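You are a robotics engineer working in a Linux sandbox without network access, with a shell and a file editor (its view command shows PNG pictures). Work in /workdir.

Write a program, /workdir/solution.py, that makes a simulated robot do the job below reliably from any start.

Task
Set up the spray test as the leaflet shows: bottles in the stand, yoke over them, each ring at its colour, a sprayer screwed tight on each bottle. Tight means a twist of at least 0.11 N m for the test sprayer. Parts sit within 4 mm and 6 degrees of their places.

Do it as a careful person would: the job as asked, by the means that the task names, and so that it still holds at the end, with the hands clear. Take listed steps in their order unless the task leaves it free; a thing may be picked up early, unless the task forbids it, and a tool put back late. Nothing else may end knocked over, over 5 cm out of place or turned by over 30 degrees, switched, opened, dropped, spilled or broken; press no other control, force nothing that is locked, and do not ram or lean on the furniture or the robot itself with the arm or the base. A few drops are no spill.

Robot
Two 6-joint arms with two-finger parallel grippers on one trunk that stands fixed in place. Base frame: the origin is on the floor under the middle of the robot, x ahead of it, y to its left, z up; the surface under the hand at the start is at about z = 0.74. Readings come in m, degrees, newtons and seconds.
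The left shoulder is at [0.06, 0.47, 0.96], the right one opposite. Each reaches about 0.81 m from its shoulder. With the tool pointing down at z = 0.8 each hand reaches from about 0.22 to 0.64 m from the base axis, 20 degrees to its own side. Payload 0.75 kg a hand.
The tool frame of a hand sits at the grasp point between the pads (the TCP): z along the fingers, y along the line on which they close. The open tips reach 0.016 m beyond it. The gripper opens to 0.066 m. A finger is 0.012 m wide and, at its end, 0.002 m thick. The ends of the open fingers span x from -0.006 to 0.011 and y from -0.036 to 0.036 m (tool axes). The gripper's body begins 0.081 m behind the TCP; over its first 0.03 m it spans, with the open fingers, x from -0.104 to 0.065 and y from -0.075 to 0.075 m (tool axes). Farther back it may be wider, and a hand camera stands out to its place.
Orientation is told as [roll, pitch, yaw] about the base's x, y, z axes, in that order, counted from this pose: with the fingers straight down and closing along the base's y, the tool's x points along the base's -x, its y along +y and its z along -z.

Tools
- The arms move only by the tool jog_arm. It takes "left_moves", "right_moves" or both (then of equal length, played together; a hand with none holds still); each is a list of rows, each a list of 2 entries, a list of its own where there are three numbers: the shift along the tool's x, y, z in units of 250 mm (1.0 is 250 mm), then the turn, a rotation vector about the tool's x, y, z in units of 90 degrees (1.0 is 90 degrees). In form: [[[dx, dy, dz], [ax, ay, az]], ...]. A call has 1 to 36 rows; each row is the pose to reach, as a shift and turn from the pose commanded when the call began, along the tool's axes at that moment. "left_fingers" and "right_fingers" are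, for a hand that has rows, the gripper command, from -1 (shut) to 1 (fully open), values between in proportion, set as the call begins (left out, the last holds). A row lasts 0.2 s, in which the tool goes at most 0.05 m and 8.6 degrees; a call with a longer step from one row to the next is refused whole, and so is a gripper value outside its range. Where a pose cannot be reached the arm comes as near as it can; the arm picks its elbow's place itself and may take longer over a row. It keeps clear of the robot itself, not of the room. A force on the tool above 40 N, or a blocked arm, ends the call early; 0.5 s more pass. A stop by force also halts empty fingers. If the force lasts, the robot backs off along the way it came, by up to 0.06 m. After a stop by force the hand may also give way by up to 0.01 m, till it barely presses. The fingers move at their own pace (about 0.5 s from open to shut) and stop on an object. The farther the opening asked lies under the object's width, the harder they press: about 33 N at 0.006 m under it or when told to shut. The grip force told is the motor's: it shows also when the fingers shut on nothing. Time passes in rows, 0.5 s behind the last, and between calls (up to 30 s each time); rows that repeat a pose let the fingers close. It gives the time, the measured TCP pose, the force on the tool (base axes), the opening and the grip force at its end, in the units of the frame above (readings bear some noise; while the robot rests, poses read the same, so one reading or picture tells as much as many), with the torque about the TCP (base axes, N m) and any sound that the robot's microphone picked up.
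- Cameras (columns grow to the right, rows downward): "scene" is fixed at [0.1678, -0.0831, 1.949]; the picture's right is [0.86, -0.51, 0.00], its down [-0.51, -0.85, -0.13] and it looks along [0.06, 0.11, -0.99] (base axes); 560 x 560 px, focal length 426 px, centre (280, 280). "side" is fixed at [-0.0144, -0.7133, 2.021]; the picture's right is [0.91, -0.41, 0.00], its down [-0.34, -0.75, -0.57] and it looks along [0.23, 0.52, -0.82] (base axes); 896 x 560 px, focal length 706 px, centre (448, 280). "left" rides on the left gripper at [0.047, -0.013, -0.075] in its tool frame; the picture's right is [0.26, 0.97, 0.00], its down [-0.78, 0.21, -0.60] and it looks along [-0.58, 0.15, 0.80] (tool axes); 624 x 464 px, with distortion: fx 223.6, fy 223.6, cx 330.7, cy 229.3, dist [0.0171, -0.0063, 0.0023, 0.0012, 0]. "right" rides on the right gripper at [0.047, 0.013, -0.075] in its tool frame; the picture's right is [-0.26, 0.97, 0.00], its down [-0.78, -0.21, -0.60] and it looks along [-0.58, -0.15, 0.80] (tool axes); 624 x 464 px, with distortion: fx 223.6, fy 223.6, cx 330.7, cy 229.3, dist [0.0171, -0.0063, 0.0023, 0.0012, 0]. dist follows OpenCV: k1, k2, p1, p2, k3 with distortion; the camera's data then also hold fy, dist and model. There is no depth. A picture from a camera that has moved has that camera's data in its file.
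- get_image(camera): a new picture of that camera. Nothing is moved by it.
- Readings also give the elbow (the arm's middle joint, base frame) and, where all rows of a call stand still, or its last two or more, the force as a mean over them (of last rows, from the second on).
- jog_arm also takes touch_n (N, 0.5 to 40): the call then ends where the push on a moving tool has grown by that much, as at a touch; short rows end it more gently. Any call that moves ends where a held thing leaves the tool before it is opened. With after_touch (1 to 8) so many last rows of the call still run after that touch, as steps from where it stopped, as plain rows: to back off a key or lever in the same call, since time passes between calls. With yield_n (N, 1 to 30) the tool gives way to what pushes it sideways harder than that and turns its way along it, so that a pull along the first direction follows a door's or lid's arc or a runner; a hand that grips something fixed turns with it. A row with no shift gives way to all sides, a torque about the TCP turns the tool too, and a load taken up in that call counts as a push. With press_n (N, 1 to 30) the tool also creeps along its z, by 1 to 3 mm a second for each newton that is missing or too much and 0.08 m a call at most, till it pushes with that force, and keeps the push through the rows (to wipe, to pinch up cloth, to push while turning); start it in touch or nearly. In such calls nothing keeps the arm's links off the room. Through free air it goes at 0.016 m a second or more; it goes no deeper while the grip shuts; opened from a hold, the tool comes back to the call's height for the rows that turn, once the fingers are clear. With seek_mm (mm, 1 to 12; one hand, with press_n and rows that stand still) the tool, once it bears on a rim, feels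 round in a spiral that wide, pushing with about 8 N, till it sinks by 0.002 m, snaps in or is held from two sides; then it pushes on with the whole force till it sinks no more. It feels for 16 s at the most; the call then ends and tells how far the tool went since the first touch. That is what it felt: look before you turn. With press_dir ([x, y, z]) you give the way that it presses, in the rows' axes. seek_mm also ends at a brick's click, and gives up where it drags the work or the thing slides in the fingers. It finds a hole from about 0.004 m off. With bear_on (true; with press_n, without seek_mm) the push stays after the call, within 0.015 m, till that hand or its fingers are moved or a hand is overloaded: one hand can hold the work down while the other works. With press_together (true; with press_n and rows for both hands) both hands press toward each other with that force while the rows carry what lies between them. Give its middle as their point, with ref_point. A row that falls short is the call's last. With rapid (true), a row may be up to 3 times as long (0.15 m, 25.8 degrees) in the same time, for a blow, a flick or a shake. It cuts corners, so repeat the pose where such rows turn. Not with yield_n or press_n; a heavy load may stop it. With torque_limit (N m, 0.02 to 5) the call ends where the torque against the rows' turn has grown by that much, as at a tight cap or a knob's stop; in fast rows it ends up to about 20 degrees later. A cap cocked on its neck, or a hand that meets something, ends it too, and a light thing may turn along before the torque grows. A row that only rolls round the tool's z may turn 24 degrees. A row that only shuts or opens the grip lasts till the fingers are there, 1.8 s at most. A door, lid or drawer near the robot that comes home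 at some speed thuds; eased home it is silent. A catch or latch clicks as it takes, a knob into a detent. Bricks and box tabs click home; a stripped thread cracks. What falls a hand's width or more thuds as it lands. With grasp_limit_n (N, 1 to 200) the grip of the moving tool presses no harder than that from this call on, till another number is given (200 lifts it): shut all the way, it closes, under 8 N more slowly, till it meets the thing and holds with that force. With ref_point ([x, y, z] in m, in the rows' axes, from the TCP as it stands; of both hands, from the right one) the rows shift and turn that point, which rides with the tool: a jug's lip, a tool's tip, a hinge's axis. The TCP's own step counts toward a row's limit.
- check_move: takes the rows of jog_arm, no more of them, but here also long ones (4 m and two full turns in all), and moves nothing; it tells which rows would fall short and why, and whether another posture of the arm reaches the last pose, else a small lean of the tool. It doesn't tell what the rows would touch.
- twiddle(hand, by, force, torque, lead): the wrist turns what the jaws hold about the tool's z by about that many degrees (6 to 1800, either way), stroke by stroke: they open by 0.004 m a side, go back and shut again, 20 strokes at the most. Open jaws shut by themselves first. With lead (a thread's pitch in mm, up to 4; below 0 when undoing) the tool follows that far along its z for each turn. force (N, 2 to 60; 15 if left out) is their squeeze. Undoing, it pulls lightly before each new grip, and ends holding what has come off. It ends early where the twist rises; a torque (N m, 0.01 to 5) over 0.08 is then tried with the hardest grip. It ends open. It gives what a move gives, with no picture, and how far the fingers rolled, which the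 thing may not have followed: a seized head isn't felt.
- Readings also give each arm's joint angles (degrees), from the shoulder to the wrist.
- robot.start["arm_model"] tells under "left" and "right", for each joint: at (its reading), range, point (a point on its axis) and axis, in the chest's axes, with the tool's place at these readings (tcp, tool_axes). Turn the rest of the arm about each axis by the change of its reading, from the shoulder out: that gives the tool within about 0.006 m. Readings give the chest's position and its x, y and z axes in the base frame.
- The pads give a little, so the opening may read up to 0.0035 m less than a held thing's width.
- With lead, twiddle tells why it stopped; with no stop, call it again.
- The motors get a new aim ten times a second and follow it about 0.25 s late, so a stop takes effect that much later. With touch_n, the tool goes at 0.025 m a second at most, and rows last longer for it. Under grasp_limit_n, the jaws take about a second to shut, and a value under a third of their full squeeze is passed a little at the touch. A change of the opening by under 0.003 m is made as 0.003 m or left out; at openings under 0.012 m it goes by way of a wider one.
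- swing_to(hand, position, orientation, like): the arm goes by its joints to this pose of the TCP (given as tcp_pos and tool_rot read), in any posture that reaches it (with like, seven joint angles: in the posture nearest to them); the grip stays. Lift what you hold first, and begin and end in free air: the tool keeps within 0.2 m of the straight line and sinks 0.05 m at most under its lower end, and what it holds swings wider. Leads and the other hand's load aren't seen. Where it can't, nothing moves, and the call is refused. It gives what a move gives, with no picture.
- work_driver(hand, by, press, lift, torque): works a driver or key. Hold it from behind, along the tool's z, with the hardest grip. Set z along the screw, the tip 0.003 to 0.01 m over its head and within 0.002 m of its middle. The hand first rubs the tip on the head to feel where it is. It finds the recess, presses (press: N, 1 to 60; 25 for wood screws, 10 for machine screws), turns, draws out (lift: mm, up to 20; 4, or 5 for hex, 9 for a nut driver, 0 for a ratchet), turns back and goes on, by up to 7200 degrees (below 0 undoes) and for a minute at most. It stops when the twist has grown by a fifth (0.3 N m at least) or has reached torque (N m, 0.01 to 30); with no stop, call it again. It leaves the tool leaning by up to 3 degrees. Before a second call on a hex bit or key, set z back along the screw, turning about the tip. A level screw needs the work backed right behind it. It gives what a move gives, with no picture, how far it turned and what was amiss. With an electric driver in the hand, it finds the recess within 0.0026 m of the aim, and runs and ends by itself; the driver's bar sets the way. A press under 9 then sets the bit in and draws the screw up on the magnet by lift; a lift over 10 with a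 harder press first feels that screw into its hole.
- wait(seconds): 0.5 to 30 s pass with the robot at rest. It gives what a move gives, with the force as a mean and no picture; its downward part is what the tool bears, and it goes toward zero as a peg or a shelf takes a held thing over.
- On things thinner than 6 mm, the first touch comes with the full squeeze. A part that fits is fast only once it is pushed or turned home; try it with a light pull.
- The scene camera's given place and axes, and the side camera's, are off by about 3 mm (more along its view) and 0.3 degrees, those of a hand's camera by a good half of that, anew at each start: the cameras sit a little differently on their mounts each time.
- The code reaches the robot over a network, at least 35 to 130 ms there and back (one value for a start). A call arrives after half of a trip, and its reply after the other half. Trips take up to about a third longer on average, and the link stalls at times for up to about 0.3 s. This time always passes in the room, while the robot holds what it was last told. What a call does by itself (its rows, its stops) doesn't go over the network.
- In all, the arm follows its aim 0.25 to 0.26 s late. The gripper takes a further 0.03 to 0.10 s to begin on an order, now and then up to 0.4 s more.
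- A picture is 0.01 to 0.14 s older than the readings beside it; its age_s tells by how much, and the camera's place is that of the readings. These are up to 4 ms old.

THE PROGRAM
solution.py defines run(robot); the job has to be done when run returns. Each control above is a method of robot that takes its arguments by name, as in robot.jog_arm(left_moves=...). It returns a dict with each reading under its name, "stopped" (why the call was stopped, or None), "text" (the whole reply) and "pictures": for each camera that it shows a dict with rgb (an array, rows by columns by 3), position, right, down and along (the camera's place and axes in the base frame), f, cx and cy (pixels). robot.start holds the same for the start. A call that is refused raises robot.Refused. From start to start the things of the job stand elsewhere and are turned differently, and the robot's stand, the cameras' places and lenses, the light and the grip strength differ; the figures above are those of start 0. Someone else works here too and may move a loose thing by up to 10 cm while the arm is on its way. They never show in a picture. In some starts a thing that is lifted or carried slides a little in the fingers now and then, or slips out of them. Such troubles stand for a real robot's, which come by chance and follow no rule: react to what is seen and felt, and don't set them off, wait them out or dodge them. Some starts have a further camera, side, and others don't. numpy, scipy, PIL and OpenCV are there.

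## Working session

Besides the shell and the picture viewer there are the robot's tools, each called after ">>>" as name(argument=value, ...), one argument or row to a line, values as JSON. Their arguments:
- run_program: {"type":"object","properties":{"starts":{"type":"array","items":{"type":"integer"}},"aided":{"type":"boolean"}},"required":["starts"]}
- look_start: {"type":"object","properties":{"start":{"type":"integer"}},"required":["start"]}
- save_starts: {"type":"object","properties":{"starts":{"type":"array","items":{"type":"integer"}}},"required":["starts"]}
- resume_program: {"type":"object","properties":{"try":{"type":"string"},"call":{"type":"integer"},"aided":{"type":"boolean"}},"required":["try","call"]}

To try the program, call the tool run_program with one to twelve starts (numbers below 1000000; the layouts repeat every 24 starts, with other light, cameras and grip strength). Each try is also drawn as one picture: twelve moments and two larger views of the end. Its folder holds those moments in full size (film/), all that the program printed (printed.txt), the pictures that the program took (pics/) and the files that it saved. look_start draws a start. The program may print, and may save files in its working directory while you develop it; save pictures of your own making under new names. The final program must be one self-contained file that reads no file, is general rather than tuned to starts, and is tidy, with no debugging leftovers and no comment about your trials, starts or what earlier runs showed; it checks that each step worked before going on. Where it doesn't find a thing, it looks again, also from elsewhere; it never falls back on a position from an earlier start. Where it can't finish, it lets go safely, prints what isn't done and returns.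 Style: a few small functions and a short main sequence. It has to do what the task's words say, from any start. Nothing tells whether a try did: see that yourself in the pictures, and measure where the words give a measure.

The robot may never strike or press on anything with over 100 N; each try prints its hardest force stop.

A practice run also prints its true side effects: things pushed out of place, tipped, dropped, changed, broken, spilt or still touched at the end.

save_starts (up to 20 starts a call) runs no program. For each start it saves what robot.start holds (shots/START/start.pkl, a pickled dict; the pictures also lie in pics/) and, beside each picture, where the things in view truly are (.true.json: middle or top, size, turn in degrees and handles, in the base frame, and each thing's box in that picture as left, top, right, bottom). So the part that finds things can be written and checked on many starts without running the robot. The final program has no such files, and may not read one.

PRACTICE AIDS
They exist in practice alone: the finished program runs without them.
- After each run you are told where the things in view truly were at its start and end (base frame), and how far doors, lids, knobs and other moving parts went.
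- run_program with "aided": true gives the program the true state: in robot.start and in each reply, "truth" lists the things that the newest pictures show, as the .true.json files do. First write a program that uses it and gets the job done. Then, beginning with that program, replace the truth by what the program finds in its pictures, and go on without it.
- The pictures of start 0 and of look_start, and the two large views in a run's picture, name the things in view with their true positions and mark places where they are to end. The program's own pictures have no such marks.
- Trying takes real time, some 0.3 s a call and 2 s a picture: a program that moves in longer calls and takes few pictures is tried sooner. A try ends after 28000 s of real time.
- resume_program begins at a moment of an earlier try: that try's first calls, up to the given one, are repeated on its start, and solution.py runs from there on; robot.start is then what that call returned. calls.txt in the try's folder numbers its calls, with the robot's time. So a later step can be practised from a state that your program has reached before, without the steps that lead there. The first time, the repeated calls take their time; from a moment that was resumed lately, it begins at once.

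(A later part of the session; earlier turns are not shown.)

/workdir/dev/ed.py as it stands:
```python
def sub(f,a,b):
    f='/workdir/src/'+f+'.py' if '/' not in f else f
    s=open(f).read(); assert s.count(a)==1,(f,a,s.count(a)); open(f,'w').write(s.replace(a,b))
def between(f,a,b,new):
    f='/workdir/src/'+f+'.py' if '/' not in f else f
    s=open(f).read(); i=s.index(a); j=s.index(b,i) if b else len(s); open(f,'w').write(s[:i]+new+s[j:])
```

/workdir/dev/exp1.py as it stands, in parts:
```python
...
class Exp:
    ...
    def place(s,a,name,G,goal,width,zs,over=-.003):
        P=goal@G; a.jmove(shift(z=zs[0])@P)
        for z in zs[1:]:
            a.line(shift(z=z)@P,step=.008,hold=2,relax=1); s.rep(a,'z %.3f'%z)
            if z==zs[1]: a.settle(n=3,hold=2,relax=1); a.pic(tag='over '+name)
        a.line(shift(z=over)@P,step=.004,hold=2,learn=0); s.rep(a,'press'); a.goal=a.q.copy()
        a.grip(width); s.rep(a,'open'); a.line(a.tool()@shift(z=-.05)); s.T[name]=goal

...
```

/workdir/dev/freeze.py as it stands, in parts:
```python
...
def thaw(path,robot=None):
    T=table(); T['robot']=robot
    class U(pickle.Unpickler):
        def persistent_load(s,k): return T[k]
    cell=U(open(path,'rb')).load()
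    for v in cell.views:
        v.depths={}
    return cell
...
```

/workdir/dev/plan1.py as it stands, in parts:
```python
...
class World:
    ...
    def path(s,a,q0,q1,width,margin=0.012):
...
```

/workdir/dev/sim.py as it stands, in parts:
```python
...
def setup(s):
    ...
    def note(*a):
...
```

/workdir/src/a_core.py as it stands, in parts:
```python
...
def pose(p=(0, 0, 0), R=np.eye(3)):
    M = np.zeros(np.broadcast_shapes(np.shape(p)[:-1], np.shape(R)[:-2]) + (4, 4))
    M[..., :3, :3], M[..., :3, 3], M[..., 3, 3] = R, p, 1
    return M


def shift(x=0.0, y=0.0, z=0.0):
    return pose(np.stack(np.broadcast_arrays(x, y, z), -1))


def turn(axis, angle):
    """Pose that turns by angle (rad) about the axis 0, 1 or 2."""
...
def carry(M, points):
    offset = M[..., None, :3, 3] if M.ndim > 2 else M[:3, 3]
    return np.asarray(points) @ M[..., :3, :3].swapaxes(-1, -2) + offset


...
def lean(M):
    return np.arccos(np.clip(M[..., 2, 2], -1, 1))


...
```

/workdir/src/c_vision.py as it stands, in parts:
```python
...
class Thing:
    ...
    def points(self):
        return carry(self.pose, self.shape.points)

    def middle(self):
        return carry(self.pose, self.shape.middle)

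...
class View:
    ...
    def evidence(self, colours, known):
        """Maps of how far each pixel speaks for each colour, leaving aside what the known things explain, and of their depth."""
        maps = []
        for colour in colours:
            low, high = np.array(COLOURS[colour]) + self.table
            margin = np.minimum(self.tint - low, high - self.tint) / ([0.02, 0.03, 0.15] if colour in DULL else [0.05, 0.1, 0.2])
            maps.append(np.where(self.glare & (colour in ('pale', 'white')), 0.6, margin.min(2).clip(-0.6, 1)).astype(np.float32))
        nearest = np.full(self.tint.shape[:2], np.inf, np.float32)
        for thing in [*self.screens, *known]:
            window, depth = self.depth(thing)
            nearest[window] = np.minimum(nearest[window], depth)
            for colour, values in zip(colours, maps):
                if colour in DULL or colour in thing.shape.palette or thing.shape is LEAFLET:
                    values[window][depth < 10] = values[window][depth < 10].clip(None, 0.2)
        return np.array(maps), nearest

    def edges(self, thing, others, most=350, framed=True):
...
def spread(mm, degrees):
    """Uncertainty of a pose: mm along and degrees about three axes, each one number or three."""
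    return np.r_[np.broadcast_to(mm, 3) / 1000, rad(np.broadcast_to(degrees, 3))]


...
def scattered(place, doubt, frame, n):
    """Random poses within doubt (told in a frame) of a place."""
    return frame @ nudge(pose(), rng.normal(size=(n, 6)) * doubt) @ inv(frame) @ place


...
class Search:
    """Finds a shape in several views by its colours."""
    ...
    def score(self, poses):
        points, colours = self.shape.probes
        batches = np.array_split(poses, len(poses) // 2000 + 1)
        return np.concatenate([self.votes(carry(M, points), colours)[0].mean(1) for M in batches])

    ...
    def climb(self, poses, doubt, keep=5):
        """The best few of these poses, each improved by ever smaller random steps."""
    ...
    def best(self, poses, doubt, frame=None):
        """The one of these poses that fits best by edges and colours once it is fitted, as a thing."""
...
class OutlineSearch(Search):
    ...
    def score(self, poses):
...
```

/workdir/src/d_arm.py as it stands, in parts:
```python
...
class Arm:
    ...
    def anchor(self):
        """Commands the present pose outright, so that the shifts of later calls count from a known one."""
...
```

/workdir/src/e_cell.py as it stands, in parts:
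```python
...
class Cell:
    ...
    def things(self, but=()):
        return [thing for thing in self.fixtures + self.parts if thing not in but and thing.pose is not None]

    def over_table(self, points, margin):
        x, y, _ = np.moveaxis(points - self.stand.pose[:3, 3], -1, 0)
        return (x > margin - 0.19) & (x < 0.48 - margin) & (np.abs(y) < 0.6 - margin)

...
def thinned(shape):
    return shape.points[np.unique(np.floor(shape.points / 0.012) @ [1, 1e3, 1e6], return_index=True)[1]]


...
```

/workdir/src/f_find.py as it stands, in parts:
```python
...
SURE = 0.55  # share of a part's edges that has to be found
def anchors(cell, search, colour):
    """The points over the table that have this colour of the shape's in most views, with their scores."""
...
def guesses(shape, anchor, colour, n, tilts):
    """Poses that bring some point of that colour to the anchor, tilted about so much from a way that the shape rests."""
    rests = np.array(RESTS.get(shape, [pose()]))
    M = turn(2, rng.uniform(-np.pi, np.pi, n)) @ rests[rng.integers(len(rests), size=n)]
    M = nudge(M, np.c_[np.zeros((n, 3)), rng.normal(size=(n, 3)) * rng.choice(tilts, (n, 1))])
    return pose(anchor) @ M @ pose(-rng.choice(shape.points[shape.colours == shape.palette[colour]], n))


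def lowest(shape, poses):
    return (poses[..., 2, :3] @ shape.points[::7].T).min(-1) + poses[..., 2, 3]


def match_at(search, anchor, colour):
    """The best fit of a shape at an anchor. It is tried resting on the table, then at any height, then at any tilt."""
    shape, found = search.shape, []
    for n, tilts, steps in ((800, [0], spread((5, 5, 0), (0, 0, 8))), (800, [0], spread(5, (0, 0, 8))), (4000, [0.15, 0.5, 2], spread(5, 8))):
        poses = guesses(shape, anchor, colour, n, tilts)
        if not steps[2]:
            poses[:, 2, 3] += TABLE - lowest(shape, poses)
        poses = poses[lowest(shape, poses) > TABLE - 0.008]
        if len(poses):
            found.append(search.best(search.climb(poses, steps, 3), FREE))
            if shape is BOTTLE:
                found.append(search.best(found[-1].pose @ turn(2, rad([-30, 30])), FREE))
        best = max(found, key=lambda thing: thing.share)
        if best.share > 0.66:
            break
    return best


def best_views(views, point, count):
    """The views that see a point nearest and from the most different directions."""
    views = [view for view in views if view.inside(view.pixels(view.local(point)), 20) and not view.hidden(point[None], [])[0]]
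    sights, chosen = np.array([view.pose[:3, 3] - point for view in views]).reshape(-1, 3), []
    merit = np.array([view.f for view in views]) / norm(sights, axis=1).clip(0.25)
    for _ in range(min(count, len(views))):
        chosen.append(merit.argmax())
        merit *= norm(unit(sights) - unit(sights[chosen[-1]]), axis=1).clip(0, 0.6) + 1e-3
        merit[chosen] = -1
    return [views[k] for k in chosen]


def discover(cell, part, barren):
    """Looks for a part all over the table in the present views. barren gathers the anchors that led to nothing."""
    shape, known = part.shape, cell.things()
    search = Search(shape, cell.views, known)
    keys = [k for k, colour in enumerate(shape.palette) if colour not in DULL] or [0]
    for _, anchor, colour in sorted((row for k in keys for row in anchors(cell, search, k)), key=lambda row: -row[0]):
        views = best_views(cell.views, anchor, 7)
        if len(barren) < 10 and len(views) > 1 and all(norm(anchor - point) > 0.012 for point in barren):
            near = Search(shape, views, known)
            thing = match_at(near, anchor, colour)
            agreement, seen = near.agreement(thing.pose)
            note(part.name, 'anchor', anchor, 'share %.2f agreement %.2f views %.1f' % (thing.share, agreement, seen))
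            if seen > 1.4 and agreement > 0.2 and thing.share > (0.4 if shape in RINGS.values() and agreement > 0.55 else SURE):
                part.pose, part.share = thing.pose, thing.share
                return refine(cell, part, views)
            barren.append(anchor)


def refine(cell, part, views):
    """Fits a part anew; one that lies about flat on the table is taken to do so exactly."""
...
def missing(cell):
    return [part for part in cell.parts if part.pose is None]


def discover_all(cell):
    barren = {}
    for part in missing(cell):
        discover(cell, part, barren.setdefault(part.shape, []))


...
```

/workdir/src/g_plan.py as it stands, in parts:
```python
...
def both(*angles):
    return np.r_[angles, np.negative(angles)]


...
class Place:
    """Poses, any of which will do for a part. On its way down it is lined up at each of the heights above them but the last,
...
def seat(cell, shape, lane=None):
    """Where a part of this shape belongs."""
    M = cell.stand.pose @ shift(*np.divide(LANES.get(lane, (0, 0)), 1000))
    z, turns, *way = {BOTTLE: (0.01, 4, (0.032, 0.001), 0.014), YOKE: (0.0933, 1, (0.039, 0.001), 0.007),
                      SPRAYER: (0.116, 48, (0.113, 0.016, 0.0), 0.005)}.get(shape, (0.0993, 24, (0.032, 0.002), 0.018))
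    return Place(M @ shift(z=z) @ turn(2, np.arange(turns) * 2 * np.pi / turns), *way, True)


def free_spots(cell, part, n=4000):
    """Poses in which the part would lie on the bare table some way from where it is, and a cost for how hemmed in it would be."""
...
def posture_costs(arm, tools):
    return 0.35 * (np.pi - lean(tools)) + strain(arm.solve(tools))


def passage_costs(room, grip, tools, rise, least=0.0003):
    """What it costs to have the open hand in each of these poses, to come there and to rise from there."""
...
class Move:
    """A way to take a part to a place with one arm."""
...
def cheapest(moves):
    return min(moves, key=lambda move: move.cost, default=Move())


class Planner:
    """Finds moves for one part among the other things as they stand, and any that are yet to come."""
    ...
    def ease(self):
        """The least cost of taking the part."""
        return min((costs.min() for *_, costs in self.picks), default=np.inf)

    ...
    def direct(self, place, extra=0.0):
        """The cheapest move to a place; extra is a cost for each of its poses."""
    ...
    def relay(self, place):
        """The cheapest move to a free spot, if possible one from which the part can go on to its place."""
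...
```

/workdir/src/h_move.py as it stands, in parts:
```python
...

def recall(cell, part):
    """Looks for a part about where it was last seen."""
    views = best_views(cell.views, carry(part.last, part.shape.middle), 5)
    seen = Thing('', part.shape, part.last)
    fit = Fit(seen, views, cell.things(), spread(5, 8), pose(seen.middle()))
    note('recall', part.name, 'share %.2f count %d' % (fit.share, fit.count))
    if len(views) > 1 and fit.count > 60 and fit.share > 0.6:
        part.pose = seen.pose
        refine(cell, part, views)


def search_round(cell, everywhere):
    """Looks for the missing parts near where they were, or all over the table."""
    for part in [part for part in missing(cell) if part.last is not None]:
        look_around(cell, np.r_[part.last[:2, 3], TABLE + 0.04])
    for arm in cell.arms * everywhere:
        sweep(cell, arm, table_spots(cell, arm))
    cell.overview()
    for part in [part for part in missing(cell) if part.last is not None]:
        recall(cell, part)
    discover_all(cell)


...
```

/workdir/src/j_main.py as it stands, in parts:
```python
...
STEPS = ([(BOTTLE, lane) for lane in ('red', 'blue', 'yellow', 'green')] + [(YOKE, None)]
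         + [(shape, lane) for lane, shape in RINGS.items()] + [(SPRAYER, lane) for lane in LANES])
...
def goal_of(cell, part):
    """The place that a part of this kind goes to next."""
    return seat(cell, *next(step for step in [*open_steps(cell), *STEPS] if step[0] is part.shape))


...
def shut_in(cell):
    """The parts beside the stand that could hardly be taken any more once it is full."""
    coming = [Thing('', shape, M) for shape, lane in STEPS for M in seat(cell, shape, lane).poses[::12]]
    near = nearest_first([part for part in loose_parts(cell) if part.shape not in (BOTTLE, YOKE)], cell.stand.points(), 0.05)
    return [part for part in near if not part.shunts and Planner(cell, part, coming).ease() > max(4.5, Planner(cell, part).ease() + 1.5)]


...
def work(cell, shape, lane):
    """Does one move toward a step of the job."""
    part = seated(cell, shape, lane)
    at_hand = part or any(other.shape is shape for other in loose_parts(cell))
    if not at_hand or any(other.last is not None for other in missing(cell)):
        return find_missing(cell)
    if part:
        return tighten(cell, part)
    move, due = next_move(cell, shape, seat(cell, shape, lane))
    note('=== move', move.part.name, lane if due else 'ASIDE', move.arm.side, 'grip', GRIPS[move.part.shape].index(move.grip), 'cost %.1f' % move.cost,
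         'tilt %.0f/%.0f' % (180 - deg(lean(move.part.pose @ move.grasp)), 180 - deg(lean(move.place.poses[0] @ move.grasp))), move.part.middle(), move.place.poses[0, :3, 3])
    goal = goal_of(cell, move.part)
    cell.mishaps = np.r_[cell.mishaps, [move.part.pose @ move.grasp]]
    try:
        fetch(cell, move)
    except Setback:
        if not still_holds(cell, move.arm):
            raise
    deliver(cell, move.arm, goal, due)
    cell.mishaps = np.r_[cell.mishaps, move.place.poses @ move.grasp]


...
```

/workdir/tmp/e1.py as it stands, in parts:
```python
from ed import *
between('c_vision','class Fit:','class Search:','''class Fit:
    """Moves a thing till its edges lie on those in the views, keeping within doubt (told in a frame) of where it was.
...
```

```bash
cd /workdir; cat tmp/t4.py; cat > tmp/d2.py <<'E'
import sys; sys.path[:0]=['/workdir/dev']
from cases import *
from freeze import thaw
np.set_printoptions(precision=3,suppress=True,linewidth=200)
for f in (170,200):
  cell=thaw('/workdir/tmp/fz_028_start41_%d.pkl'%f); part=missing(cell)[0]; known=cell.things()
  views=best_views(cell.views,np.array([.47,.03,.85]),7); S=Search(SPRAYER,views,known)
  C=pose(carry(part.last,[0,0,-.095])); poses=scattered(part.last,spread(6,20),C,6000)
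  T=S.best(S.climb(poses,spread(5,8),3),FREE); print('true',T.share,S.score(T.pose[None]),'nozzle',carry(T.pose,[.038,0,.044]),'trigger',carry(T.pose,[.03,0,.015]))
  A=Search(SPRAYER,cell.views,known)
  for trial in range(3):
    rows=anchors(cell,A,0); print([(round(float(s),2),p.round(3).tolist()) for s,p,_ in rows if norm(p-T.middle())<.12],len(rows))
    a=[p for s,p,_ in rows if norm(p-T.middle())<.1]
    if not a: continue
    a=a[0]
    for n,keep,st in ((4000,3,spread(5,8)),(4000,10,spread(5,8)),(4000,10,spread(8,14)),(12000,10,spread(6,10))):
        out=[]; t0=time.time()
        for k in range(4):
            P=guesses(SPRAYER,a,0,n,[.15,.5,2]); P=P[lowest(SPRAYER,P)>TABLE-.008]; c=S.climb(P,st,keep); b=S.best(c,FREE); out.append('%.2f/%.2f'%(b.share,S.score(c).max()))
        print('  ',n,keep,st[0],out,'%.1fs'%((time.time()-t0)/4))
E
export OMP_NUM_THREADS=1 OPENBLAS_NUM_THREADS=1; python tmp/d2.py
```

```text
import sys; sys.path[:0]=['/workdir/src','/workdir/dev']
from data import *
from f_find import *
import builtins
for s in map(int,sys.argv[1:]):
    cell,truth=load(s,side=s%2==0); cell.parts=list_parts(); t=time.time(); out=[]; sh=[]
    log=[]; builtins.note=lambda *a:log.append(' '.join(map(str,a)))
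    discover_all(cell); n=len(log)
    for p in cell.parts:
        if p.pose is not None: refine(cell,p,best_views(cell.views,p.middle(),7))
    t=time.time()-t
    for p in cell.parts:
        d,a,tr=compare(cell,p,truth) if p.pose is not None else (np.ones(3)*99,0,None)
        if norm(d)>2.5 or (abs(a)>3): out+=['%s err %s %.1f'%(p.name,d,a)]
        if p.pose is None: out+=[l for l in log if l.startswith(p.name)]
    print(s,'%.1fs'%t,n,np.array([p.share for p in cell.parts]),out)
    pickle.dump([(p.name,p.pose) for p in cell.parts],open(f'tmp/parts{s}.pkl','wb'))
true 0.7278869778869779 [0.641] nozzle [0.496 0.055 0.844] trigger [0.49  0.035 0.823]
[(0.37, [0.506, 0.056, 0.844])] 10
   4000 3 0.005 ['0.68/0.59', '0.73/0.71', '0.28/0.60', '0.27/0.59'] 0.2s
   4000 10 0.005 ['0.33/0.60', '0.73/0.72', '0.31/0.52', '0.29/0.54'] 0.7s
   4000 10 0.008 ['0.29/0.59', '0.32/0.62', '0.37/0.57', '0.29/0.63'] 0.7s
   12000 10 0.006 ['0.37/0.63', '0.29/0.57', '0.72/0.61', '0.29/0.65'] 0.7s
[(0.37, [0.506, 0.055, 0.848])] 10
   4000 3 0.005 ['0.35/0.54', '0.34/0.54', '0.22/0.65', '0.20/0.64'] 0.2s
   4000 10 0.005 ['0.30/0.58', '0.73/0.65', '0.73/0.69', '0.28/0.57'] 0.7s
   4000 10 0.008 ['0.28/0.60', '0.72/0.56', '0.72/0.63', '0.28/0.66'] 0.6s
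   12000 10 0.006 ['0.28/0.60', '0.73/0.67', '0.73/0.72', '0.28/0.60'] 0.7s
[(0.37, [0.506, 0.056, 0.844])] 10
   4000 3 0.005 ['0.64/0.60', '0.27/0.56', '0.36/0.62', '0.27/0.64'] 0.2s
   4000 10 0.005 ['0.27/0.58', '0.73/0.73', '0.31/0.66', '0.29/0.64'] 0.6s
   4000 10 0.008 ['0.33/0.56', '0.73/0.68', '0.34/0.61', '0.30/0.60'] 0.6s
   12000 10 0.006 ['0.28/0.66', '0.29/0.53', '0.30/0.61', '0.28/0.65'] 0.7s
true 0.6979802724283701 [0.688] nozzle [0.496 0.055 0.844] trigger [0.49  0.035 0.822]
[(0.5, [0.501, 0.063, 0.828])] 7
   4000 3 0.005 ['0.19/0.63', '0.25/0.63', '0.18/0.60', '0.70/0.85'] 0.3s
   4000 10 0.005 ['0.70/0.62', '0.24/0.63', '0.22/0.60', '0.32/0.66'] 0.9s
   4000 10 0.008 ['0.70/0.81', '0.24/0.65', '0.70/0.64', '0.24/0.67'] 0.9s
   12000 10 0.006 ['0.24/0.68', '0.70/0.79', '0.24/0.65', '0.21/0.71'] 0.9s
[(0.39, [0.506, 0.056, 0.844]), (0.28, [0.496, 0.055, 0.804])] 8
   4000 3 0.005 ['0.70/0.85', '0.22/0.62', '0.70/0.65', '0.21/0.66'] 0.3s
   4000 10 0.005 ['0.21/0.62', '0.70/0.87', '0.24/0.55', '0.23/0.71'] 0.9s
   4000 10 0.008 ['0.70/0.80', '0.70/0.79', '0.52/0.63', '0.70/0.82'] 0.9s
   12000 10 0.006 ['0.70/0.87', '0.22/0.63', '0.20/0.62', '0.70/0.82'] 0.9s
[(0.39, [0.506, 0.056, 0.844]), (0.33, [0.492, 0.055, 0.8])] 8
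   4000 3 0.005 ['0.23/0.63', '0.15/0.48', '0.24/0.65', '0.70/0.84'] 0.3s
   4000 10 0.005 ['0.70/0.87', '0.70/0.85', '0.70/0.63', '0.70/0.64'] 0.9s
   4000 10 0.008 ['0.70/0.72', '0.70/0.63', '0.28/0.65', '0.70/0.81'] 0.9s
   12000 10 0.006 ['0.21/0.60', '0.71/0.58', '0.70/0.66', '0.70/0.84'] 1.0s
```

```bash
cd /workdir; cat > tmp/e2.py <<'E'
from ed import *
between('f_find','def match_at(','def best_views','''def match_at(search, anchor, colour):
    """The best fit of a shape at an anchor. It is tried resting on the table, then at any height, then at any tilt."""
    shape, found = search.shape, []
    rounds = [(800, [0], spread((5, 5, 0), (0, 0, 8))), (800, [0], spread(5, (0, 0, 8)))] + 8 * [(4000, [0.15, 0.5, 2], spread(6, 10))]
    for n, tilts, steps in rounds:
        poses = guesses(shape, anchor, colour, n, tilts)
        if not steps[2]:
            poses[:, 2, 3] += TABLE - lowest(shape, poses)
        poses = poses[lowest(shape, poses) > TABLE - 0.008]
        if len(poses):
            found.append(search.best(search.climb(poses, steps, 4), FREE))
            if shape is BOTTLE:
                found.append(search.best(found[-1].pose @ turn(2, rad([-30, 30])), FREE))
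        best = max(found, key=lambda thing: thing.share)
        if best.share > 0.66:
            break
    return best


def credible(search, thing):
    """Whether edges and colours in several views speak for a thing, and it is not one of the known ones."""
    agreement, seen = search.agreement(thing.pose)
    note('   credible?', thing.middle(), 'share %.2f agreement %.2f views %.1f' % (thing.share, agreement, seen))
    twins = [other.points() for other in search.known if other.shape is thing.shape]
    if twins and np.mean(cKDTree(np.concatenate(twins)).query(thing.points())[0] < 0.004) > 0.3:
        return False
    return seen > 1.4 and thing.share > (0.4 if thing.shape in RINGS.values() and agreement > 0.55 else max(SURE, 0.74 - agreement))


''')
between('f_find',"            agreement, seen = near.agreement","                part.pose, part.share = thing.pose","""            note(part.name, 'anchor', anchor)
            if credible(near, thing):
""")
between('h_move','def recall(','def search_round','''def recall(cell, part):
    """Looks for a part about where it was last seen."""
    middle = carry(part.last, part.shape.middle)
    search = Search(part.shape, best_views(cell.views, middle, 5), cell.things())
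    note('recall', part.name)
    if len(search.views) > 1:
        seen = search.best([part.last, *search.climb(scattered(part.last, spread(10, 15), pose(middle), 4000), spread(5, 8))], spread(5, 8))
        if seen.share > 0.6 and credible(search, seen):
            part.pose = seen.pose
            refine(cell, part, search.views)


''')
sub('c_vision',"""        for thing in [*self.screens, *known]:
            window, depth = self.depth(thing)
            nearest[window] = np.minimum(nearest[window], depth)
            for colour, values in zip(colours, maps):
                if colour in DULL or colour in thing.shape.palette or thing.shape is LEAFLET:
                    values[window][depth < 10] = values[window][depth < 10].clip(None, 0.2)
        return np.array(maps), nearest
""","""        explained = np.zeros(np.shape(maps), np.uint8)
        for thing in [*self.screens, *known]:
            window, depth = self.depth(thing)
            nearest[window] = np.minimum(nearest[window], depth)
            for colour, mask in zip(colours, explained):
                if colour in DULL or colour in thing.shape.palette or thing.shape is LEAFLET:
                    mask[window] |= depth < 10
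        return np.where([cv2.dilate(mask, None) for mask in explained], np.minimum(maps, 0.2), maps), nearest
""")
E
PYTHONPATH=dev python tmp/e2.py; sed -i 's/^    pickle.dump.*$//' tmp/t4.py
cat > tmp/d3.py <<'E'
import sys; sys.path[:0]=['/workdir/dev']
from cases import *
from freeze import thaw
np.set_printoptions(precision=3,suppress=True,linewidth=200); builtins.note=print
for f in (170,200):
  cell=thaw('/workdir/tmp/fz_028_start41_%d.pkl'%f); part=missing(cell)[0]
  for k in range(3):
    t=time.time(); part.pose=None; recall(cell,part); print('->',part.pose is not None,time.time()-t)
    t=time.time(); part.pose=None; discover_all(cell); print('->',part.pose is not None,time.time()-t)
E
export OMP_NUM_THREADS=1 OPENBLAS_NUM_THREADS=1; python tmp/d3.py; (python tmp/t4.py $(seq 0 11) > tmp/a.txt 2>&1 &  python tmp/t4.py $(seq 12 23) > tmp/b.txt 2>&1; wait); cat tmp/a.txt tmp/b.txt | cut -c1-250
```

```text
recall sprayer
   credible? [0.473 0.005 0.806] share 0.71 agreement 0.11 views 4.8
-> True 0.4645507335662842
sprayer anchor [0.506 0.056 0.844]
   credible? [0.473 0.005 0.806] share 0.73 agreement 0.08 views 3.9
-> True 1.9018480777740479
recall sprayer
   credible? [0.473 0.005 0.806] share 0.73 agreement 0.11 views 4.8
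-> True 0.36104416847229004
sprayer anchor [0.506 0.056 0.844]
   credible? [0.473 0.005 0.806] share 0.73 agreement 0.08 views 3.9
-> True 1.2877287864685059
recall sprayer
-> False 0.2633993625640869
sprayer anchor [0.504 0.056 0.848]
   credible? [0.478 0.016 0.802] share 0.52 agreement 0.05 views 3.7
sprayer anchor [ 0.472 -0.174  0.848]
   credible? [ 0.471 -0.15   0.837] share 0.63 agreement 0.06 views 1.8
sprayer anchor [ 0.446 -0.16   0.9  ]
   credible? [ 0.471 -0.15   0.837] share 0.66 agreement 0.08 views 1.8
-> False 5.215130805969238
recall sprayer
   credible? [0.473 0.005 0.806] share 0.70 agreement 0.09 views 4.8
-> True 0.4792499542236328
sprayer anchor [0.501 0.063 0.828]
   credible? [0.49  0.019 0.803] share 0.31 agreement 0.02 views 5.5
sprayer anchor [ 0.446 -0.16   0.9  ]
   credible? [ 0.471 -0.15   0.837] share 0.65 agreement 0.08 views 2.6
sprayer anchor [ 0.475 -0.174  0.848]
   credible? [ 0.446 -0.232  0.807] share 0.22 agreement -0.13 views 1.6
-> False 10.700181484222412
recall sprayer
   credible? [0.473 0.005 0.806] share 0.70 agreement 0.09 views 4.8
-> True 0.36449599266052246
sprayer anchor [0.501 0.063 0.828]
   credible? [0.475 0.01  0.805] share 0.48 agreement 0.07 views 5.7
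sprayer anchor [ 0.446 -0.16   0.9  ]
   credible? [ 0.471 -0.15   0.837] share 0.65 agreement 0.08 views 2.6
sprayer anchor [ 0.475 -0.174  0.848]
   credible? [ 0.464 -0.246  0.809] share 0.20 agreement -0.09 views 1.8
-> False 10.578091859817505
recall sprayer
   credible? [0.473 0.005 0.806] share 0.70 agreement 0.09 views 4.8
-> True 0.36444735527038574
sprayer anchor [0.501 0.063 0.828]
   credible? [0.477 0.014 0.803] share 0.44 agreement 0.06 views 5.6
sprayer anchor [ 0.446 -0.16   0.9  ]
   credible? [ 0.471 -0.15   0.837] share 0.65 agreement 0.08 views 2.6
sprayer anchor [ 0.475 -0.174  0.848]
   credible? [ 0.473 -0.21   0.849] share 0.20 agreement -0.03 views 2.3
-> False 10.830651044845581
0 13.0s 26 [0.9  0.81 0.84 0.77 0.77 0.75 0.76 0.79 0.7  0.67 0.65 0.76 0.74] []
1 21.1s 28 [0.86 0.77 0.8  0.75 0.79 0.81 0.74 0.67 0.62 0.64 0.67 0.67 0.72] []
2 14.4s 26 [0.85 0.73 0.82 0.73 0.71 0.77 0.69 0.77 0.81 0.59 0.67 0.62 0.7 ] ['sprayer err [0.84 0.32 2.41] 0.9']
3 10.1s 26 [0.87 0.77 0.72 0.75 0.7  0.75 0.73 0.73 0.76 0.71 0.7  0.73 0.76] []
4 21.7s 26 [0.81 0.71 0.77 0.69 0.65 0.67 0.67 0.66 0.75 0.55 0.59 0.6  0.47] []
5 32.1s 32 [0.86 0.76 0.71 0.71 0.62 0.64 0.76 0.67 0.61 0.56 0.58 0.65 0.54] []
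6 13.5s 26 [0.82 0.75 0.75 0.7  0.73 0.66 0.79 0.63 0.72 0.63 0.67 0.69 0.72] []
7 11.0s 26 [0.92 0.85 0.84 0.8  0.74 0.75 0.77 0.65 0.77 0.7  0.68 0.67 0.74] []
8 26.2s 30 [0.84 0.76 0.72 0.74 0.7  0.71 0.66 0.74 0.66 0.6  0.66 0.65 0.59] []
9 10.3s 26 [0.92 0.77 0.79 0.74 0.78 0.7  0.68 0.68 0.76 0.68 0.67 0.68 0.65] []
10 18.3s 26 [0.87 0.8  0.77 0.77 0.81 0.72 0.6  0.72 0.67 0.56 0.7  0.7  0.7 ] []
11 29.8s 26 [0.71 0.7  0.74 0.62 0.63 0.69 0.68 0.68 0.71 0.63 0.56 0.64 0.61] []
12 27.5s 32 [0.87 0.71 0.73 0.71 0.71 0.71 0.67 0.62 0.73 0.67 0.65 0.69 0.66] []
13 15.9s 26 [0.84 0.83 0.8  0.71 0.73 0.68 0.76 0.7  0.64 0.64 0.69 0.74 0.7 ] ['blue ring err [ 0.15 -2.76  0.16] 0.0']
14 12.2s 26 [0.88 0.79 0.75 0.69 0.7  0.78 0.77 0.77 0.69 0.65 0.66 0.7  0.71] []
15 10.6s 26 [0.95 0.79 0.79 0.79 0.77 0.73 0.68 0.7  0.76 0.69 0.76 0.81 0.76] []
16 29.3s 34 [0.83 0.68 0.63 0.69 0.76 0.66 0.7  0.75 0.61 0.58 0.65 0.63 0.65] ['bottle err [-1.66  2.13  0.02] 0.0']
17 20.6s 30 [0.87 0.77 0.77 0.76 0.78 0.6  0.69 0.7  0.68 0.64 0.7  0.72 0.68] []
18 30.0s 26 [0.83 0.66 0.57 0.64 0.65 0.7  0.7  0.68 0.63 0.6  0.58 0.59 0.51] []
19 21.9s 30 [0.89 0.78 0.78 0.71 0.75 0.7  0.65 0.73 0.7  0.64 0.71 0.65 0.67] []
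20 13.8s 28 [0.91 0.78 0.8  0.78 0.74 0.75 0.69 0.65 0.75 0.65 0.71 0.72 0.74] []
21 18.2s 26 [0.89 0.76 0.72 0.7  0.7  0.75 0.66 0.7  0.69 0.55 0.66 0.64 0.58] ['sprayer err [ 0.9  -0.12  2.77] 1.4']
22 13.1s 26 [0.85 0.81 0.75 0.73 0.75 0.76 0.7  0.77 0.76 0.58 0.69 0.73 0.72] ['blue ring err [-0.09 -0.2   0.32] 12.5']
23 22.1s 28 [0.92 0.8  0.73 0.73 0.76 0.65 0.76 0.73 0.66 0.65 0.65 0.67 0.68] ['sprayer err [ 2.36 -1.54 -2.66] -1.1']
```

```bash
cd /workdir; cat > tmp/e3.py <<'E'
from ed import *
between('f_find','def match_at(','def credible','''def match_at(search, anchor, colour):
    """The best fit of a shape at an anchor. It is tried resting on the table, then at any height, then at any tilt."""
    shape, best = search.shape, Thing('', search.shape, pose(anchor))
    rounds = [(800, [0], spread((5, 5, 0), (0, 0, 8))), (800, [0], spread(5, (0, 0, 8)))] + 6 * [(4000, [0.15, 0.5, 2], spread(6, 10))]
    for n, tilts, steps in rounds:
        poses = guesses(shape, anchor, colour, n, tilts)
        if not steps[2]:
            poses[:, 2, 3] += TABLE - lowest(shape, poses)
        poses = poses[lowest(shape, poses) > TABLE - 0.008]
        if len(poses) and best.share < 0.66:
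            found = [search.best(search.climb(poses, steps, 4), FREE)]
            if shape is BOTTLE:
                found.append(search.best(found[0].pose @ turn(2, rad([-30, 30])), FREE))
            if 0.3 < found[0].share < 0.6:
                found.append(search.best(scattered(found[0].pose, spread(5, 6), pose(found[0].middle()), 8), FREE))
            best = max([best, *found], key=lambda thing: thing.share)
    return best


''')
E
PYTHONPATH=dev python tmp/e3.py; sed -i 's/^    t=time.time(); part.pose=None; recall.*$//; s/range(3)/range(6)/; s/builtins.note=print//' tmp/d3.py; export OMP_NUM_THREADS=1 OPENBLAS_NUM_THREADS=1; python tmp/d3.py | tr '\n' ' ' &
cat > tmp/p9.py <<'E'
import sys; sys.path[:0]=['/workdir/dev']
from sim import *
builtins.note=lambda *a:None
np.set_printoptions(precision=3,suppress=True,linewidth=200)
cell=setup(17); part=min((p for p in cell.parts if p.shape is SPRAYER),key=lambda p:norm(p.middle()-[.46,0,.81])); print(part.pose)
coming = [Thing('', shape, M) for shape, lane in STEPS for M in seat(cell, shape, lane).poses[::12]]
for c in ((),[t for t in coming if t.shape is BOTTLE],coming):
    P=Planner(cell,part,c); print('ease',P.ease(),P.covered)
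    for arm,grip,g,costs in P.picks: k=costs.argmin(); print('  ',arm.side,GRIPS[SPRAYER].index(grip),len(g),'%.1f'%costs.min(),'tilt %.0f'%(180-deg(lean(part.pose@g[k]))),g[k][:3,3],g[k][:3,2])
    m=P.relay(goal_of(cell,part)); print('  relay',m.cost,m.arm and m.arm.side,m.grip and GRIPS[SPRAYER].index(m.grip))
print([p.middle() for p in shut_in(cell)])
E
python tmp/p9.py; wait
```

```text
[[ 0.897 -0.41  -0.166  0.454]
 [ 0.441  0.798  0.41  -0.005]
 [-0.035 -0.441  0.897  0.827]
 [ 0.     0.     0.     1.   ]]
ease 0.9353480871200361 False
   left 0 18 0.9 tilt 41 [-0.004  0.     0.048] [-0.5    0.    -0.866]
   left 4 3 3.4 tilt 53 [-0.008  0.    -0.033] [ 0.766  0.    -0.643]
   right 0 8 1.3 tilt 61 [-0.004  0.     0.048] [ 0.866 -0.    -0.5  ]
   right 1 2 2.8 tilt 37 [-0.003 -0.006  0.009] [ 0.433  0.75  -0.5  ]
   right 3 3 3.5 tilt 81 [-0.03  -0.002  0.044] [ 0.966  0.259 -0.   ]
   right 4 9 3.1 tilt 28 [-0.004 -0.007 -0.009] [ 0.383  0.663 -0.643]
  relay 10.229235331427027 right 4
ease 0.9353480871200361 False
   left 0 18 0.9 tilt 41 [-0.004  0.     0.048] [-0.5    0.    -0.866]
   left 4 3 3.4 tilt 53 [-0.008  0.    -0.033] [ 0.766  0.    -0.643]
   right 0 8 1.3 tilt 61 [-0.004  0.     0.048] [ 0.866 -0.    -0.5  ]
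   right 1 2 2.8 tilt 37 [-0.003 -0.006  0.009] [ 0.433  0.75  -0.5  ]
   right 3 3 3.5 tilt 81 [-0.03  -0.002  0.044] [ 0.966  0.259 -0.   ]
   right 4 9 3.1 tilt 28 [-0.004 -0.007 -0.009] [ 0.383  0.663 -0.643]
  relay 9.64773591324653 right 4
ease 2.8269806676999534 False
   right 1 2 2.8 tilt 37 [-0.003 -0.006  0.009] [ 0.433  0.75  -0.5  ]
   right 3 3 3.7 tilt 81 [-0.03  -0.002  0.044] [ 0.966  0.259 -0.   ]
   right 4 3 3.1 tilt 28 [-0.004 -0.007 -0.009] [ 0.383  0.663 -0.643]
  relay 21.23968490350047 right 4
[]
-> False 7.461037635803223 -> False 6.567651033401489 -> True 1.7196478843688965 -> True 2.2290728092193604 -> True 1.596135139465332 -> True 1.92008638381958 -> True 1.943842887878418 -> True 1.0116419792175293 -> True 3.2549116611480713 -> True 1.5899851322174072 -> True 1.7065794467926025 -> True 2.0169966220855713 
```

```bash
cd /workdir; cat > tmp/e4.py <<'E'
from ed import *
between('g_plan','def free_spots(','def lies_over','''def free_spots(cell, part, spare, n=4000):
    """Poses in which the part would lie on the bare table some way from where it is, with so much room to spare,
    and a cost for how hemmed in it would be."""
    rests = [shift(z=0.017) @ M for M in RESTS[SPRAYER][1:]] if part.shape is SPRAYER else [pose()]
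    x, y, yaw = rng.uniform((-0.18, -0.52, -np.pi), (0.17, 0.52, np.pi), (n, 3)).T
    M = cell.stand.pose @ shift(x, y) @ turn(2, yaw) @ np.array(rests)[rng.integers(len(rests), size=n)]
    M = np.concatenate([part.spots, M[norm(carry(M, [part.shape.middle])[:, 0] - part.middle(), axis=1) > 0.04]])

    def squares(points):
        return tuple(np.moveaxis((points[..., :2] * 500 + [0, 375]).clip(0, [499, 749]).astype(int), -1, 0))

    points, free = carry(M, thinned(part.shape)), np.ones((500, 750), np.uint8)
    free[squares(np.concatenate([thing.points() for thing in cell.things([part])]))] = 0
    room = cv2.distanceTransform(free, cv2.DIST_L2, 5)[squares(points)].min(1) / 500
    keep = (room > 0.014 + 0.5 * spare) & cell.over_table(points, 0.012 + spare).all(1)
    return M[keep], 0.02 / room[keep].clip(None, 0.08)


''')
between('g_plan','    def via(',None,'''    def via(self, place, chance, on_edge=False):
        """The best of a sample of moves to free spots; with more chance, less likely ones are sampled, too.
        A sprayer held by its cheeks can only be set down on edge, and then tips over onto its side."""
        spots, hemmed = free_spots(self.cell, self.part, 0.06 * on_edge)
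        if not (self.picks and len(spots)):
            return Move()
        landings = spots @ turn(2, rad(rng.choice(both(60, 90), len(spots))) * on_edge)
        landings[:, 2, 3] += (TABLE - lowest(self.part.shape, landings)) * on_edge

        def sample(options, poses):
            for arm, grip, grasps, costs in options:
                k = np.argsort(costs + chance * rng.random(len(costs)))[:36]
                yield arm, grip, grasps[k], costs[k], costs[k, None] + posture_costs(arm, poses @ grasps[k, None])

        exits, onward = list(sample(self.exits(place, spots), spots)), HARD + 4 * norm(spots[:, :3, 3] - place.poses[0, :3, 3], axis=1)
        rough = np.concatenate([row[4] for row in sample(self.picks, landings)]).min(0)
        rough += np.concatenate([[onward], *(row[4] for row in exits)]).min(0)
        keep = np.argsort(rough + 2 * hemmed + chance * rng.random(len(rough)))[:140]
        spots, onward = spots[keep], onward[keep]
        for arm, grip, grasps, costs, estimates in exits:
            for k in np.argsort(estimates[:, keep], 0)[:5:2]:
                onward = np.minimum(onward, costs[k] + passage_costs(self.rooms[arm], grip, spots @ grasps[k], 0.03, 0.001))
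        return self.direct(Place(landings[keep]), onward + hemmed[keep] + 1 + self.part.shunts + 2 * on_edge)

    def relay(self, place):
        """The cheapest move to a free spot, if possible one from which the part can go on to its place."""
        move = Move()
        for chance in (1, 2, 3, 5):
            if move.cost > HARD * (1 + self.covered):
                move = cheapest([move, self.via(place, chance)])
        if move.place:
            self.part.spots = move.place.poses
        if move.cost > FAIR + 2 and any(grip is GRIPS[SPRAYER][0] for _, grip, *_ in self.picks):
            move = cheapest([move, self.via(place, 1, True)])
        return move
''')
E
PYTHONPATH=dev python tmp/e4.py; export OMP_NUM_THREADS=1 OPENBLAS_NUM_THREADS=1; sed -i "s/GRIPS\[SPRAYER\].index(m.grip))/GRIPS[SPRAYER].index(m.grip),m.place.poses[0].round(2).tolist(),180-deg(lean(m.place.poses[0]@m.grasp)))/" tmp/p9.py;  python tmp/p9.py | grep -A1 relay
```

```text
  relay 10.229235331427027 right 4 [[0.08, -0.0, 1.0, 0.42], [-1.0, -0.0, 0.08, -0.39], [0.0, -1.0, -0.0, 0.76], [0.0, 0.0, 0.0, 1.0]] 40.004801884339344
ease 0.9353480871200361 False
--
  relay 21.888427645719062 right 4 [[-0.94, -0.0, -0.33, 0.62], [0.33, -0.0, -0.94, -0.16], [-0.0, -1.0, 0.0, 0.76], [0.0, 0.0, 0.0, 1.0]] 39.96490522367762
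ease 2.8269806676999534 False
--
  relay 21.290816101487994 right 4 [[0.93, -0.0, -0.38, 0.37], [0.38, -0.0, 0.93, -0.1], [-0.0, -1.0, -0.0, 0.76], [0.0, 0.0, 0.0, 1.0]] 48.459722920276164
[]
```

```bash
cd /workdir; cat > tmp/p10.py <<'E'
import sys; sys.path[:0]=['/workdir/dev']
from sim import *
builtins.note=lambda *a:None
np.set_printoptions(precision=3,suppress=True,linewidth=200)
cell=setup(17); part=min((p for p in cell.parts if p.shape is SPRAYER),key=lambda p:norm(p.middle()-[.46,0,.81]))
P=Planner(cell,part); G=goal_of(cell,part)
for sp in (0,.03,.06): print(sp,len(free_spots(cell,part,sp)[0]))
for ch in (1,1,2,3):
    m=P.via(G,ch,True); print(m.cost,m.arm and (m.arm.side,GRIPS[SPRAYER].index(m.grip),m.place.poses[0].round(2).tolist(),180-deg(lean(m.place.poses[0]@m.grasp))))
for arm,grip,g,costs in P.picks[:1]+P.picks[2:3]: print(arm.side,np.c_[g[:,:3,2],g[:,:3,0],costs])
E
export OMP_NUM_THREADS=1 OPENBLAS_NUM_THREADS=1; python tmp/p10.py
```

```text
0 167
0.03 38
0.06 3
9.633246629430202 ('left', 0, [[0.0, 0.96, -0.29, 0.61], [0.0, 0.29, 0.96, 0.58], [1.0, -0.0, -0.0, 0.77], [0.0, 0.0, 0.0, 1.0]], np.float64(45.03433385824158))
20.962583989068534 ('right', 0, [[0.46, 0.79, 0.41, 0.6], [0.21, 0.36, -0.91, -0.14], [-0.87, 0.5, 0.0, 0.78], [0.0, 0.0, 0.0, 1.0]], np.float64(41.37403888082329))
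21.082089581281533 ('right', 0, [[0.45, 0.78, 0.44, 0.61], [0.22, 0.38, -0.9, -0.13], [-0.87, 0.5, 0.0, 0.78], [0.0, 0.0, 0.0, 1.0]], np.float64(33.19511459647359))
inf ('left', 0, [[-0.18, -0.31, 0.93, 0.61], [0.47, 0.81, 0.36, -0.35], [-0.87, 0.5, -0.0, 0.78], [0.0, 0.0, 0.0, 1.0]], np.float64(127.78953836463718))
left [[-0.707  0.    -0.707 -0.707  0.     0.707  1.628]
 [-0.5    0.    -0.866 -0.866  0.     0.5    0.935]
 [-0.259  0.    -0.966 -0.966  0.     0.259  1.035]
 [ 0.     0.    -1.    -1.     0.    -0.     1.169]
 [ 0.259  0.    -0.966 -0.966  0.    -0.259  1.349]
 [ 0.5    0.    -0.866 -0.866  0.    -0.5    1.51 ]
 [ 0.707  0.    -0.707 -0.707  0.    -0.707  1.998]
 [ 0.866  0.    -0.5   -0.5    0.    -0.866  1.846]
 [ 0.966  0.    -0.259 -0.259  0.    -0.966  1.636]
 [ 0.966 -0.    -0.259  0.259 -0.     0.966  1.334]
 [ 0.866 -0.    -0.5    0.5   -0.     0.866  1.185]
 [ 0.707 -0.    -0.707  0.707 -0.     0.707  1.363]
 [ 0.5   -0.    -0.866  0.866 -0.     0.5    1.462]
 [ 0.259 -0.    -0.966  0.966 -0.     0.259  1.347]
 [-0.     0.    -1.     1.    -0.    -0.     1.633]
 [-0.259  0.    -0.966  0.966 -0.    -0.259  1.647]
 [-0.5    0.    -0.866  0.866 -0.    -0.5    1.363]
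 [-0.707  0.    -0.707  0.707 -0.    -0.707  1.924]]
right [[ 0.5    0.    -0.866 -0.866  0.    -0.5    1.574]
 [ 0.707  0.    -0.707 -0.707  0.    -0.707  1.922]
 [ 0.866  0.    -0.5   -0.5    0.    -0.866  1.827]
 [ 0.966  0.    -0.259 -0.259  0.    -0.966  1.535]
 [ 0.966 -0.    -0.259  0.259 -0.     0.966  1.291]
 [ 0.866 -0.    -0.5    0.5   -0.     0.866  1.268]
 [ 0.707 -0.    -0.707  0.707 -0.     0.707  1.42 ]
 [ 0.5   -0.    -0.866  0.866 -0.     0.5    1.667]]
```

```bash
cd /workdir; cat > tmp/e5.py <<'E'
from ed import *
sub('g_plan','''def free_spots(cell, part, spare, n=4000):
    """Poses in which the part would lie on the bare table some way from where it is, with so much room to spare,
    and a cost for how hemmed in it would be."""''','''def free_spots(cell, part, spare, n=10000):
    """Poses in which the part would lie on the bare table some way from where it is, with so much room to spare
    around its origin, and a cost for how hemmed in it would be."""''')
between('g_plan',"    room = cv2.distanceTransform","    return M[keep], 0.02","""    distances = cv2.distanceTransform(free, cv2.DIST_L2, 5) / 500
    room = distances[squares(points)].min(1)
    keep = (room > 0.014) & cell.over_table(points, 0.012).all(1)
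    keep &= (distances[squares(M[:, :3, 3])] > spare) & cell.over_table(M[:, :3, 3], 1.5 * spare)
""")
sub('g_plan','0.06 * on_edge','0.055 * on_edge')
E
PYTHONPATH=dev python tmp/e5.py; export OMP_NUM_THREADS=1 OPENBLAS_NUM_THREADS=1; sed -i '$d' tmp/p10.py; python tmp/p10.py; python dev/sim.py 17 21 & python dev/sim.py 4 8 18; wait
```

```text
0 413
0.03 397
0.06 206
7.657834890216984 ('left', 0, [[-0.0, 0.64, 0.77, 0.35], [-0.0, 0.77, -0.64, 0.62], [-1.0, -0.0, 0.0, 0.78], [0.0, 0.0, 0.0, 1.0]], np.float64(14.978121954801964))
7.77494656459422 ('left', 0, [[-0.0, 0.99, 0.17, 0.61], [-0.0, 0.17, -0.99, 0.53], [-1.0, -0.0, 0.0, 0.78], [0.0, 0.0, 0.0, 1.0]], np.float64(14.964308023287515))
7.5970547938455555 ('left', 0, [[-0.0, 0.75, 0.66, 0.34], [-0.0, 0.66, -0.75, 0.63], [-1.0, -0.0, 0.0, 0.78], [0.0, 0.0, 0.0, 1.0]], np.float64(14.973887452350851))
7.707803889796688 ('left', 0, [[-0.0, -0.75, 0.66, 0.37], [-0.0, 0.66, 0.75, 0.63], [-1.0, -0.0, -0.0, 0.78], [0.0, 0.0, 0.0, 1.0]], np.float64(15.028751626512076))
4 ok 26s calls 399  Bl:1.0 Bl:0.7 Bl:0.8 Bl:0.7 Yl:0.7 bl:4.0 rl:1.8 gr:2.2 !Sr1:7.7~ yr:1.7 Sl1:3.1@l8 Sr2:4.5@l24 Sr4:8.7~ Sr1:3.0@l0 Sr4:22.6~ Sr1:2.9@l16
17 ok 27s calls 418  Bl:1.0 Bl:0.7 Bl:0.7 Bl:0.7 !Sl:7.7~ Yl:0.7 !Sl4:7.7~ br:4.5~ bl:1.6 rl:1.5 gr:4.2~ gl:1.5 yr:1.8 Sl:1.6@l8 Sl1:2.9@l24 Sr:3.4@l0 Sr2:3.5@l0
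8 ok 37s calls 396  !rr:4.0~ Br:0.9 Bl:0.9 Bl:1.1 Bl:0.7 Yl:0.9 br:2.0 rr:1.6 gr:1.8 yr:1.4 Sr1:8.8~ Sr1:8.4~ Sr2:5.3@l24 Sr1:3.7@r16 Sr2:5.1@l8 Sr2:3.6@r0
21 ok 48s calls 505  Bl:0.7 Bl:0.7 Bl:0.8 Bl:0.8 Yl:0.7 br:20.0~ !yr:4.6~ br:19.5~ br:20.4~ br:21.6~ !rl:4.4~ br:10.9~ bl:1.8 rl:1.6 !Sr3:11.0~ gr:2.1 yr:1.8 Sr:5.3@l0 Sr1:2.9@l0 Sr1:6.1~ Sr1:2.9@l0 Sr1:6.5~ Sr1:3.0@l0
18 ok 23s calls 444  Bl:1.2 Bl:0.9 Bl:0.9 Bl:0.7 Yl:0.9 br:4.6~ bl:1.5 rr:2.8 !Sr4:11.3~ gr:2.5 !Sl4:8.1~ yr:1.9 Sl1:2.7@l24 Sr:3.9@r48@l32@r48@r40 Sl1:2.9@l0 Sr1:3.0@l24
```

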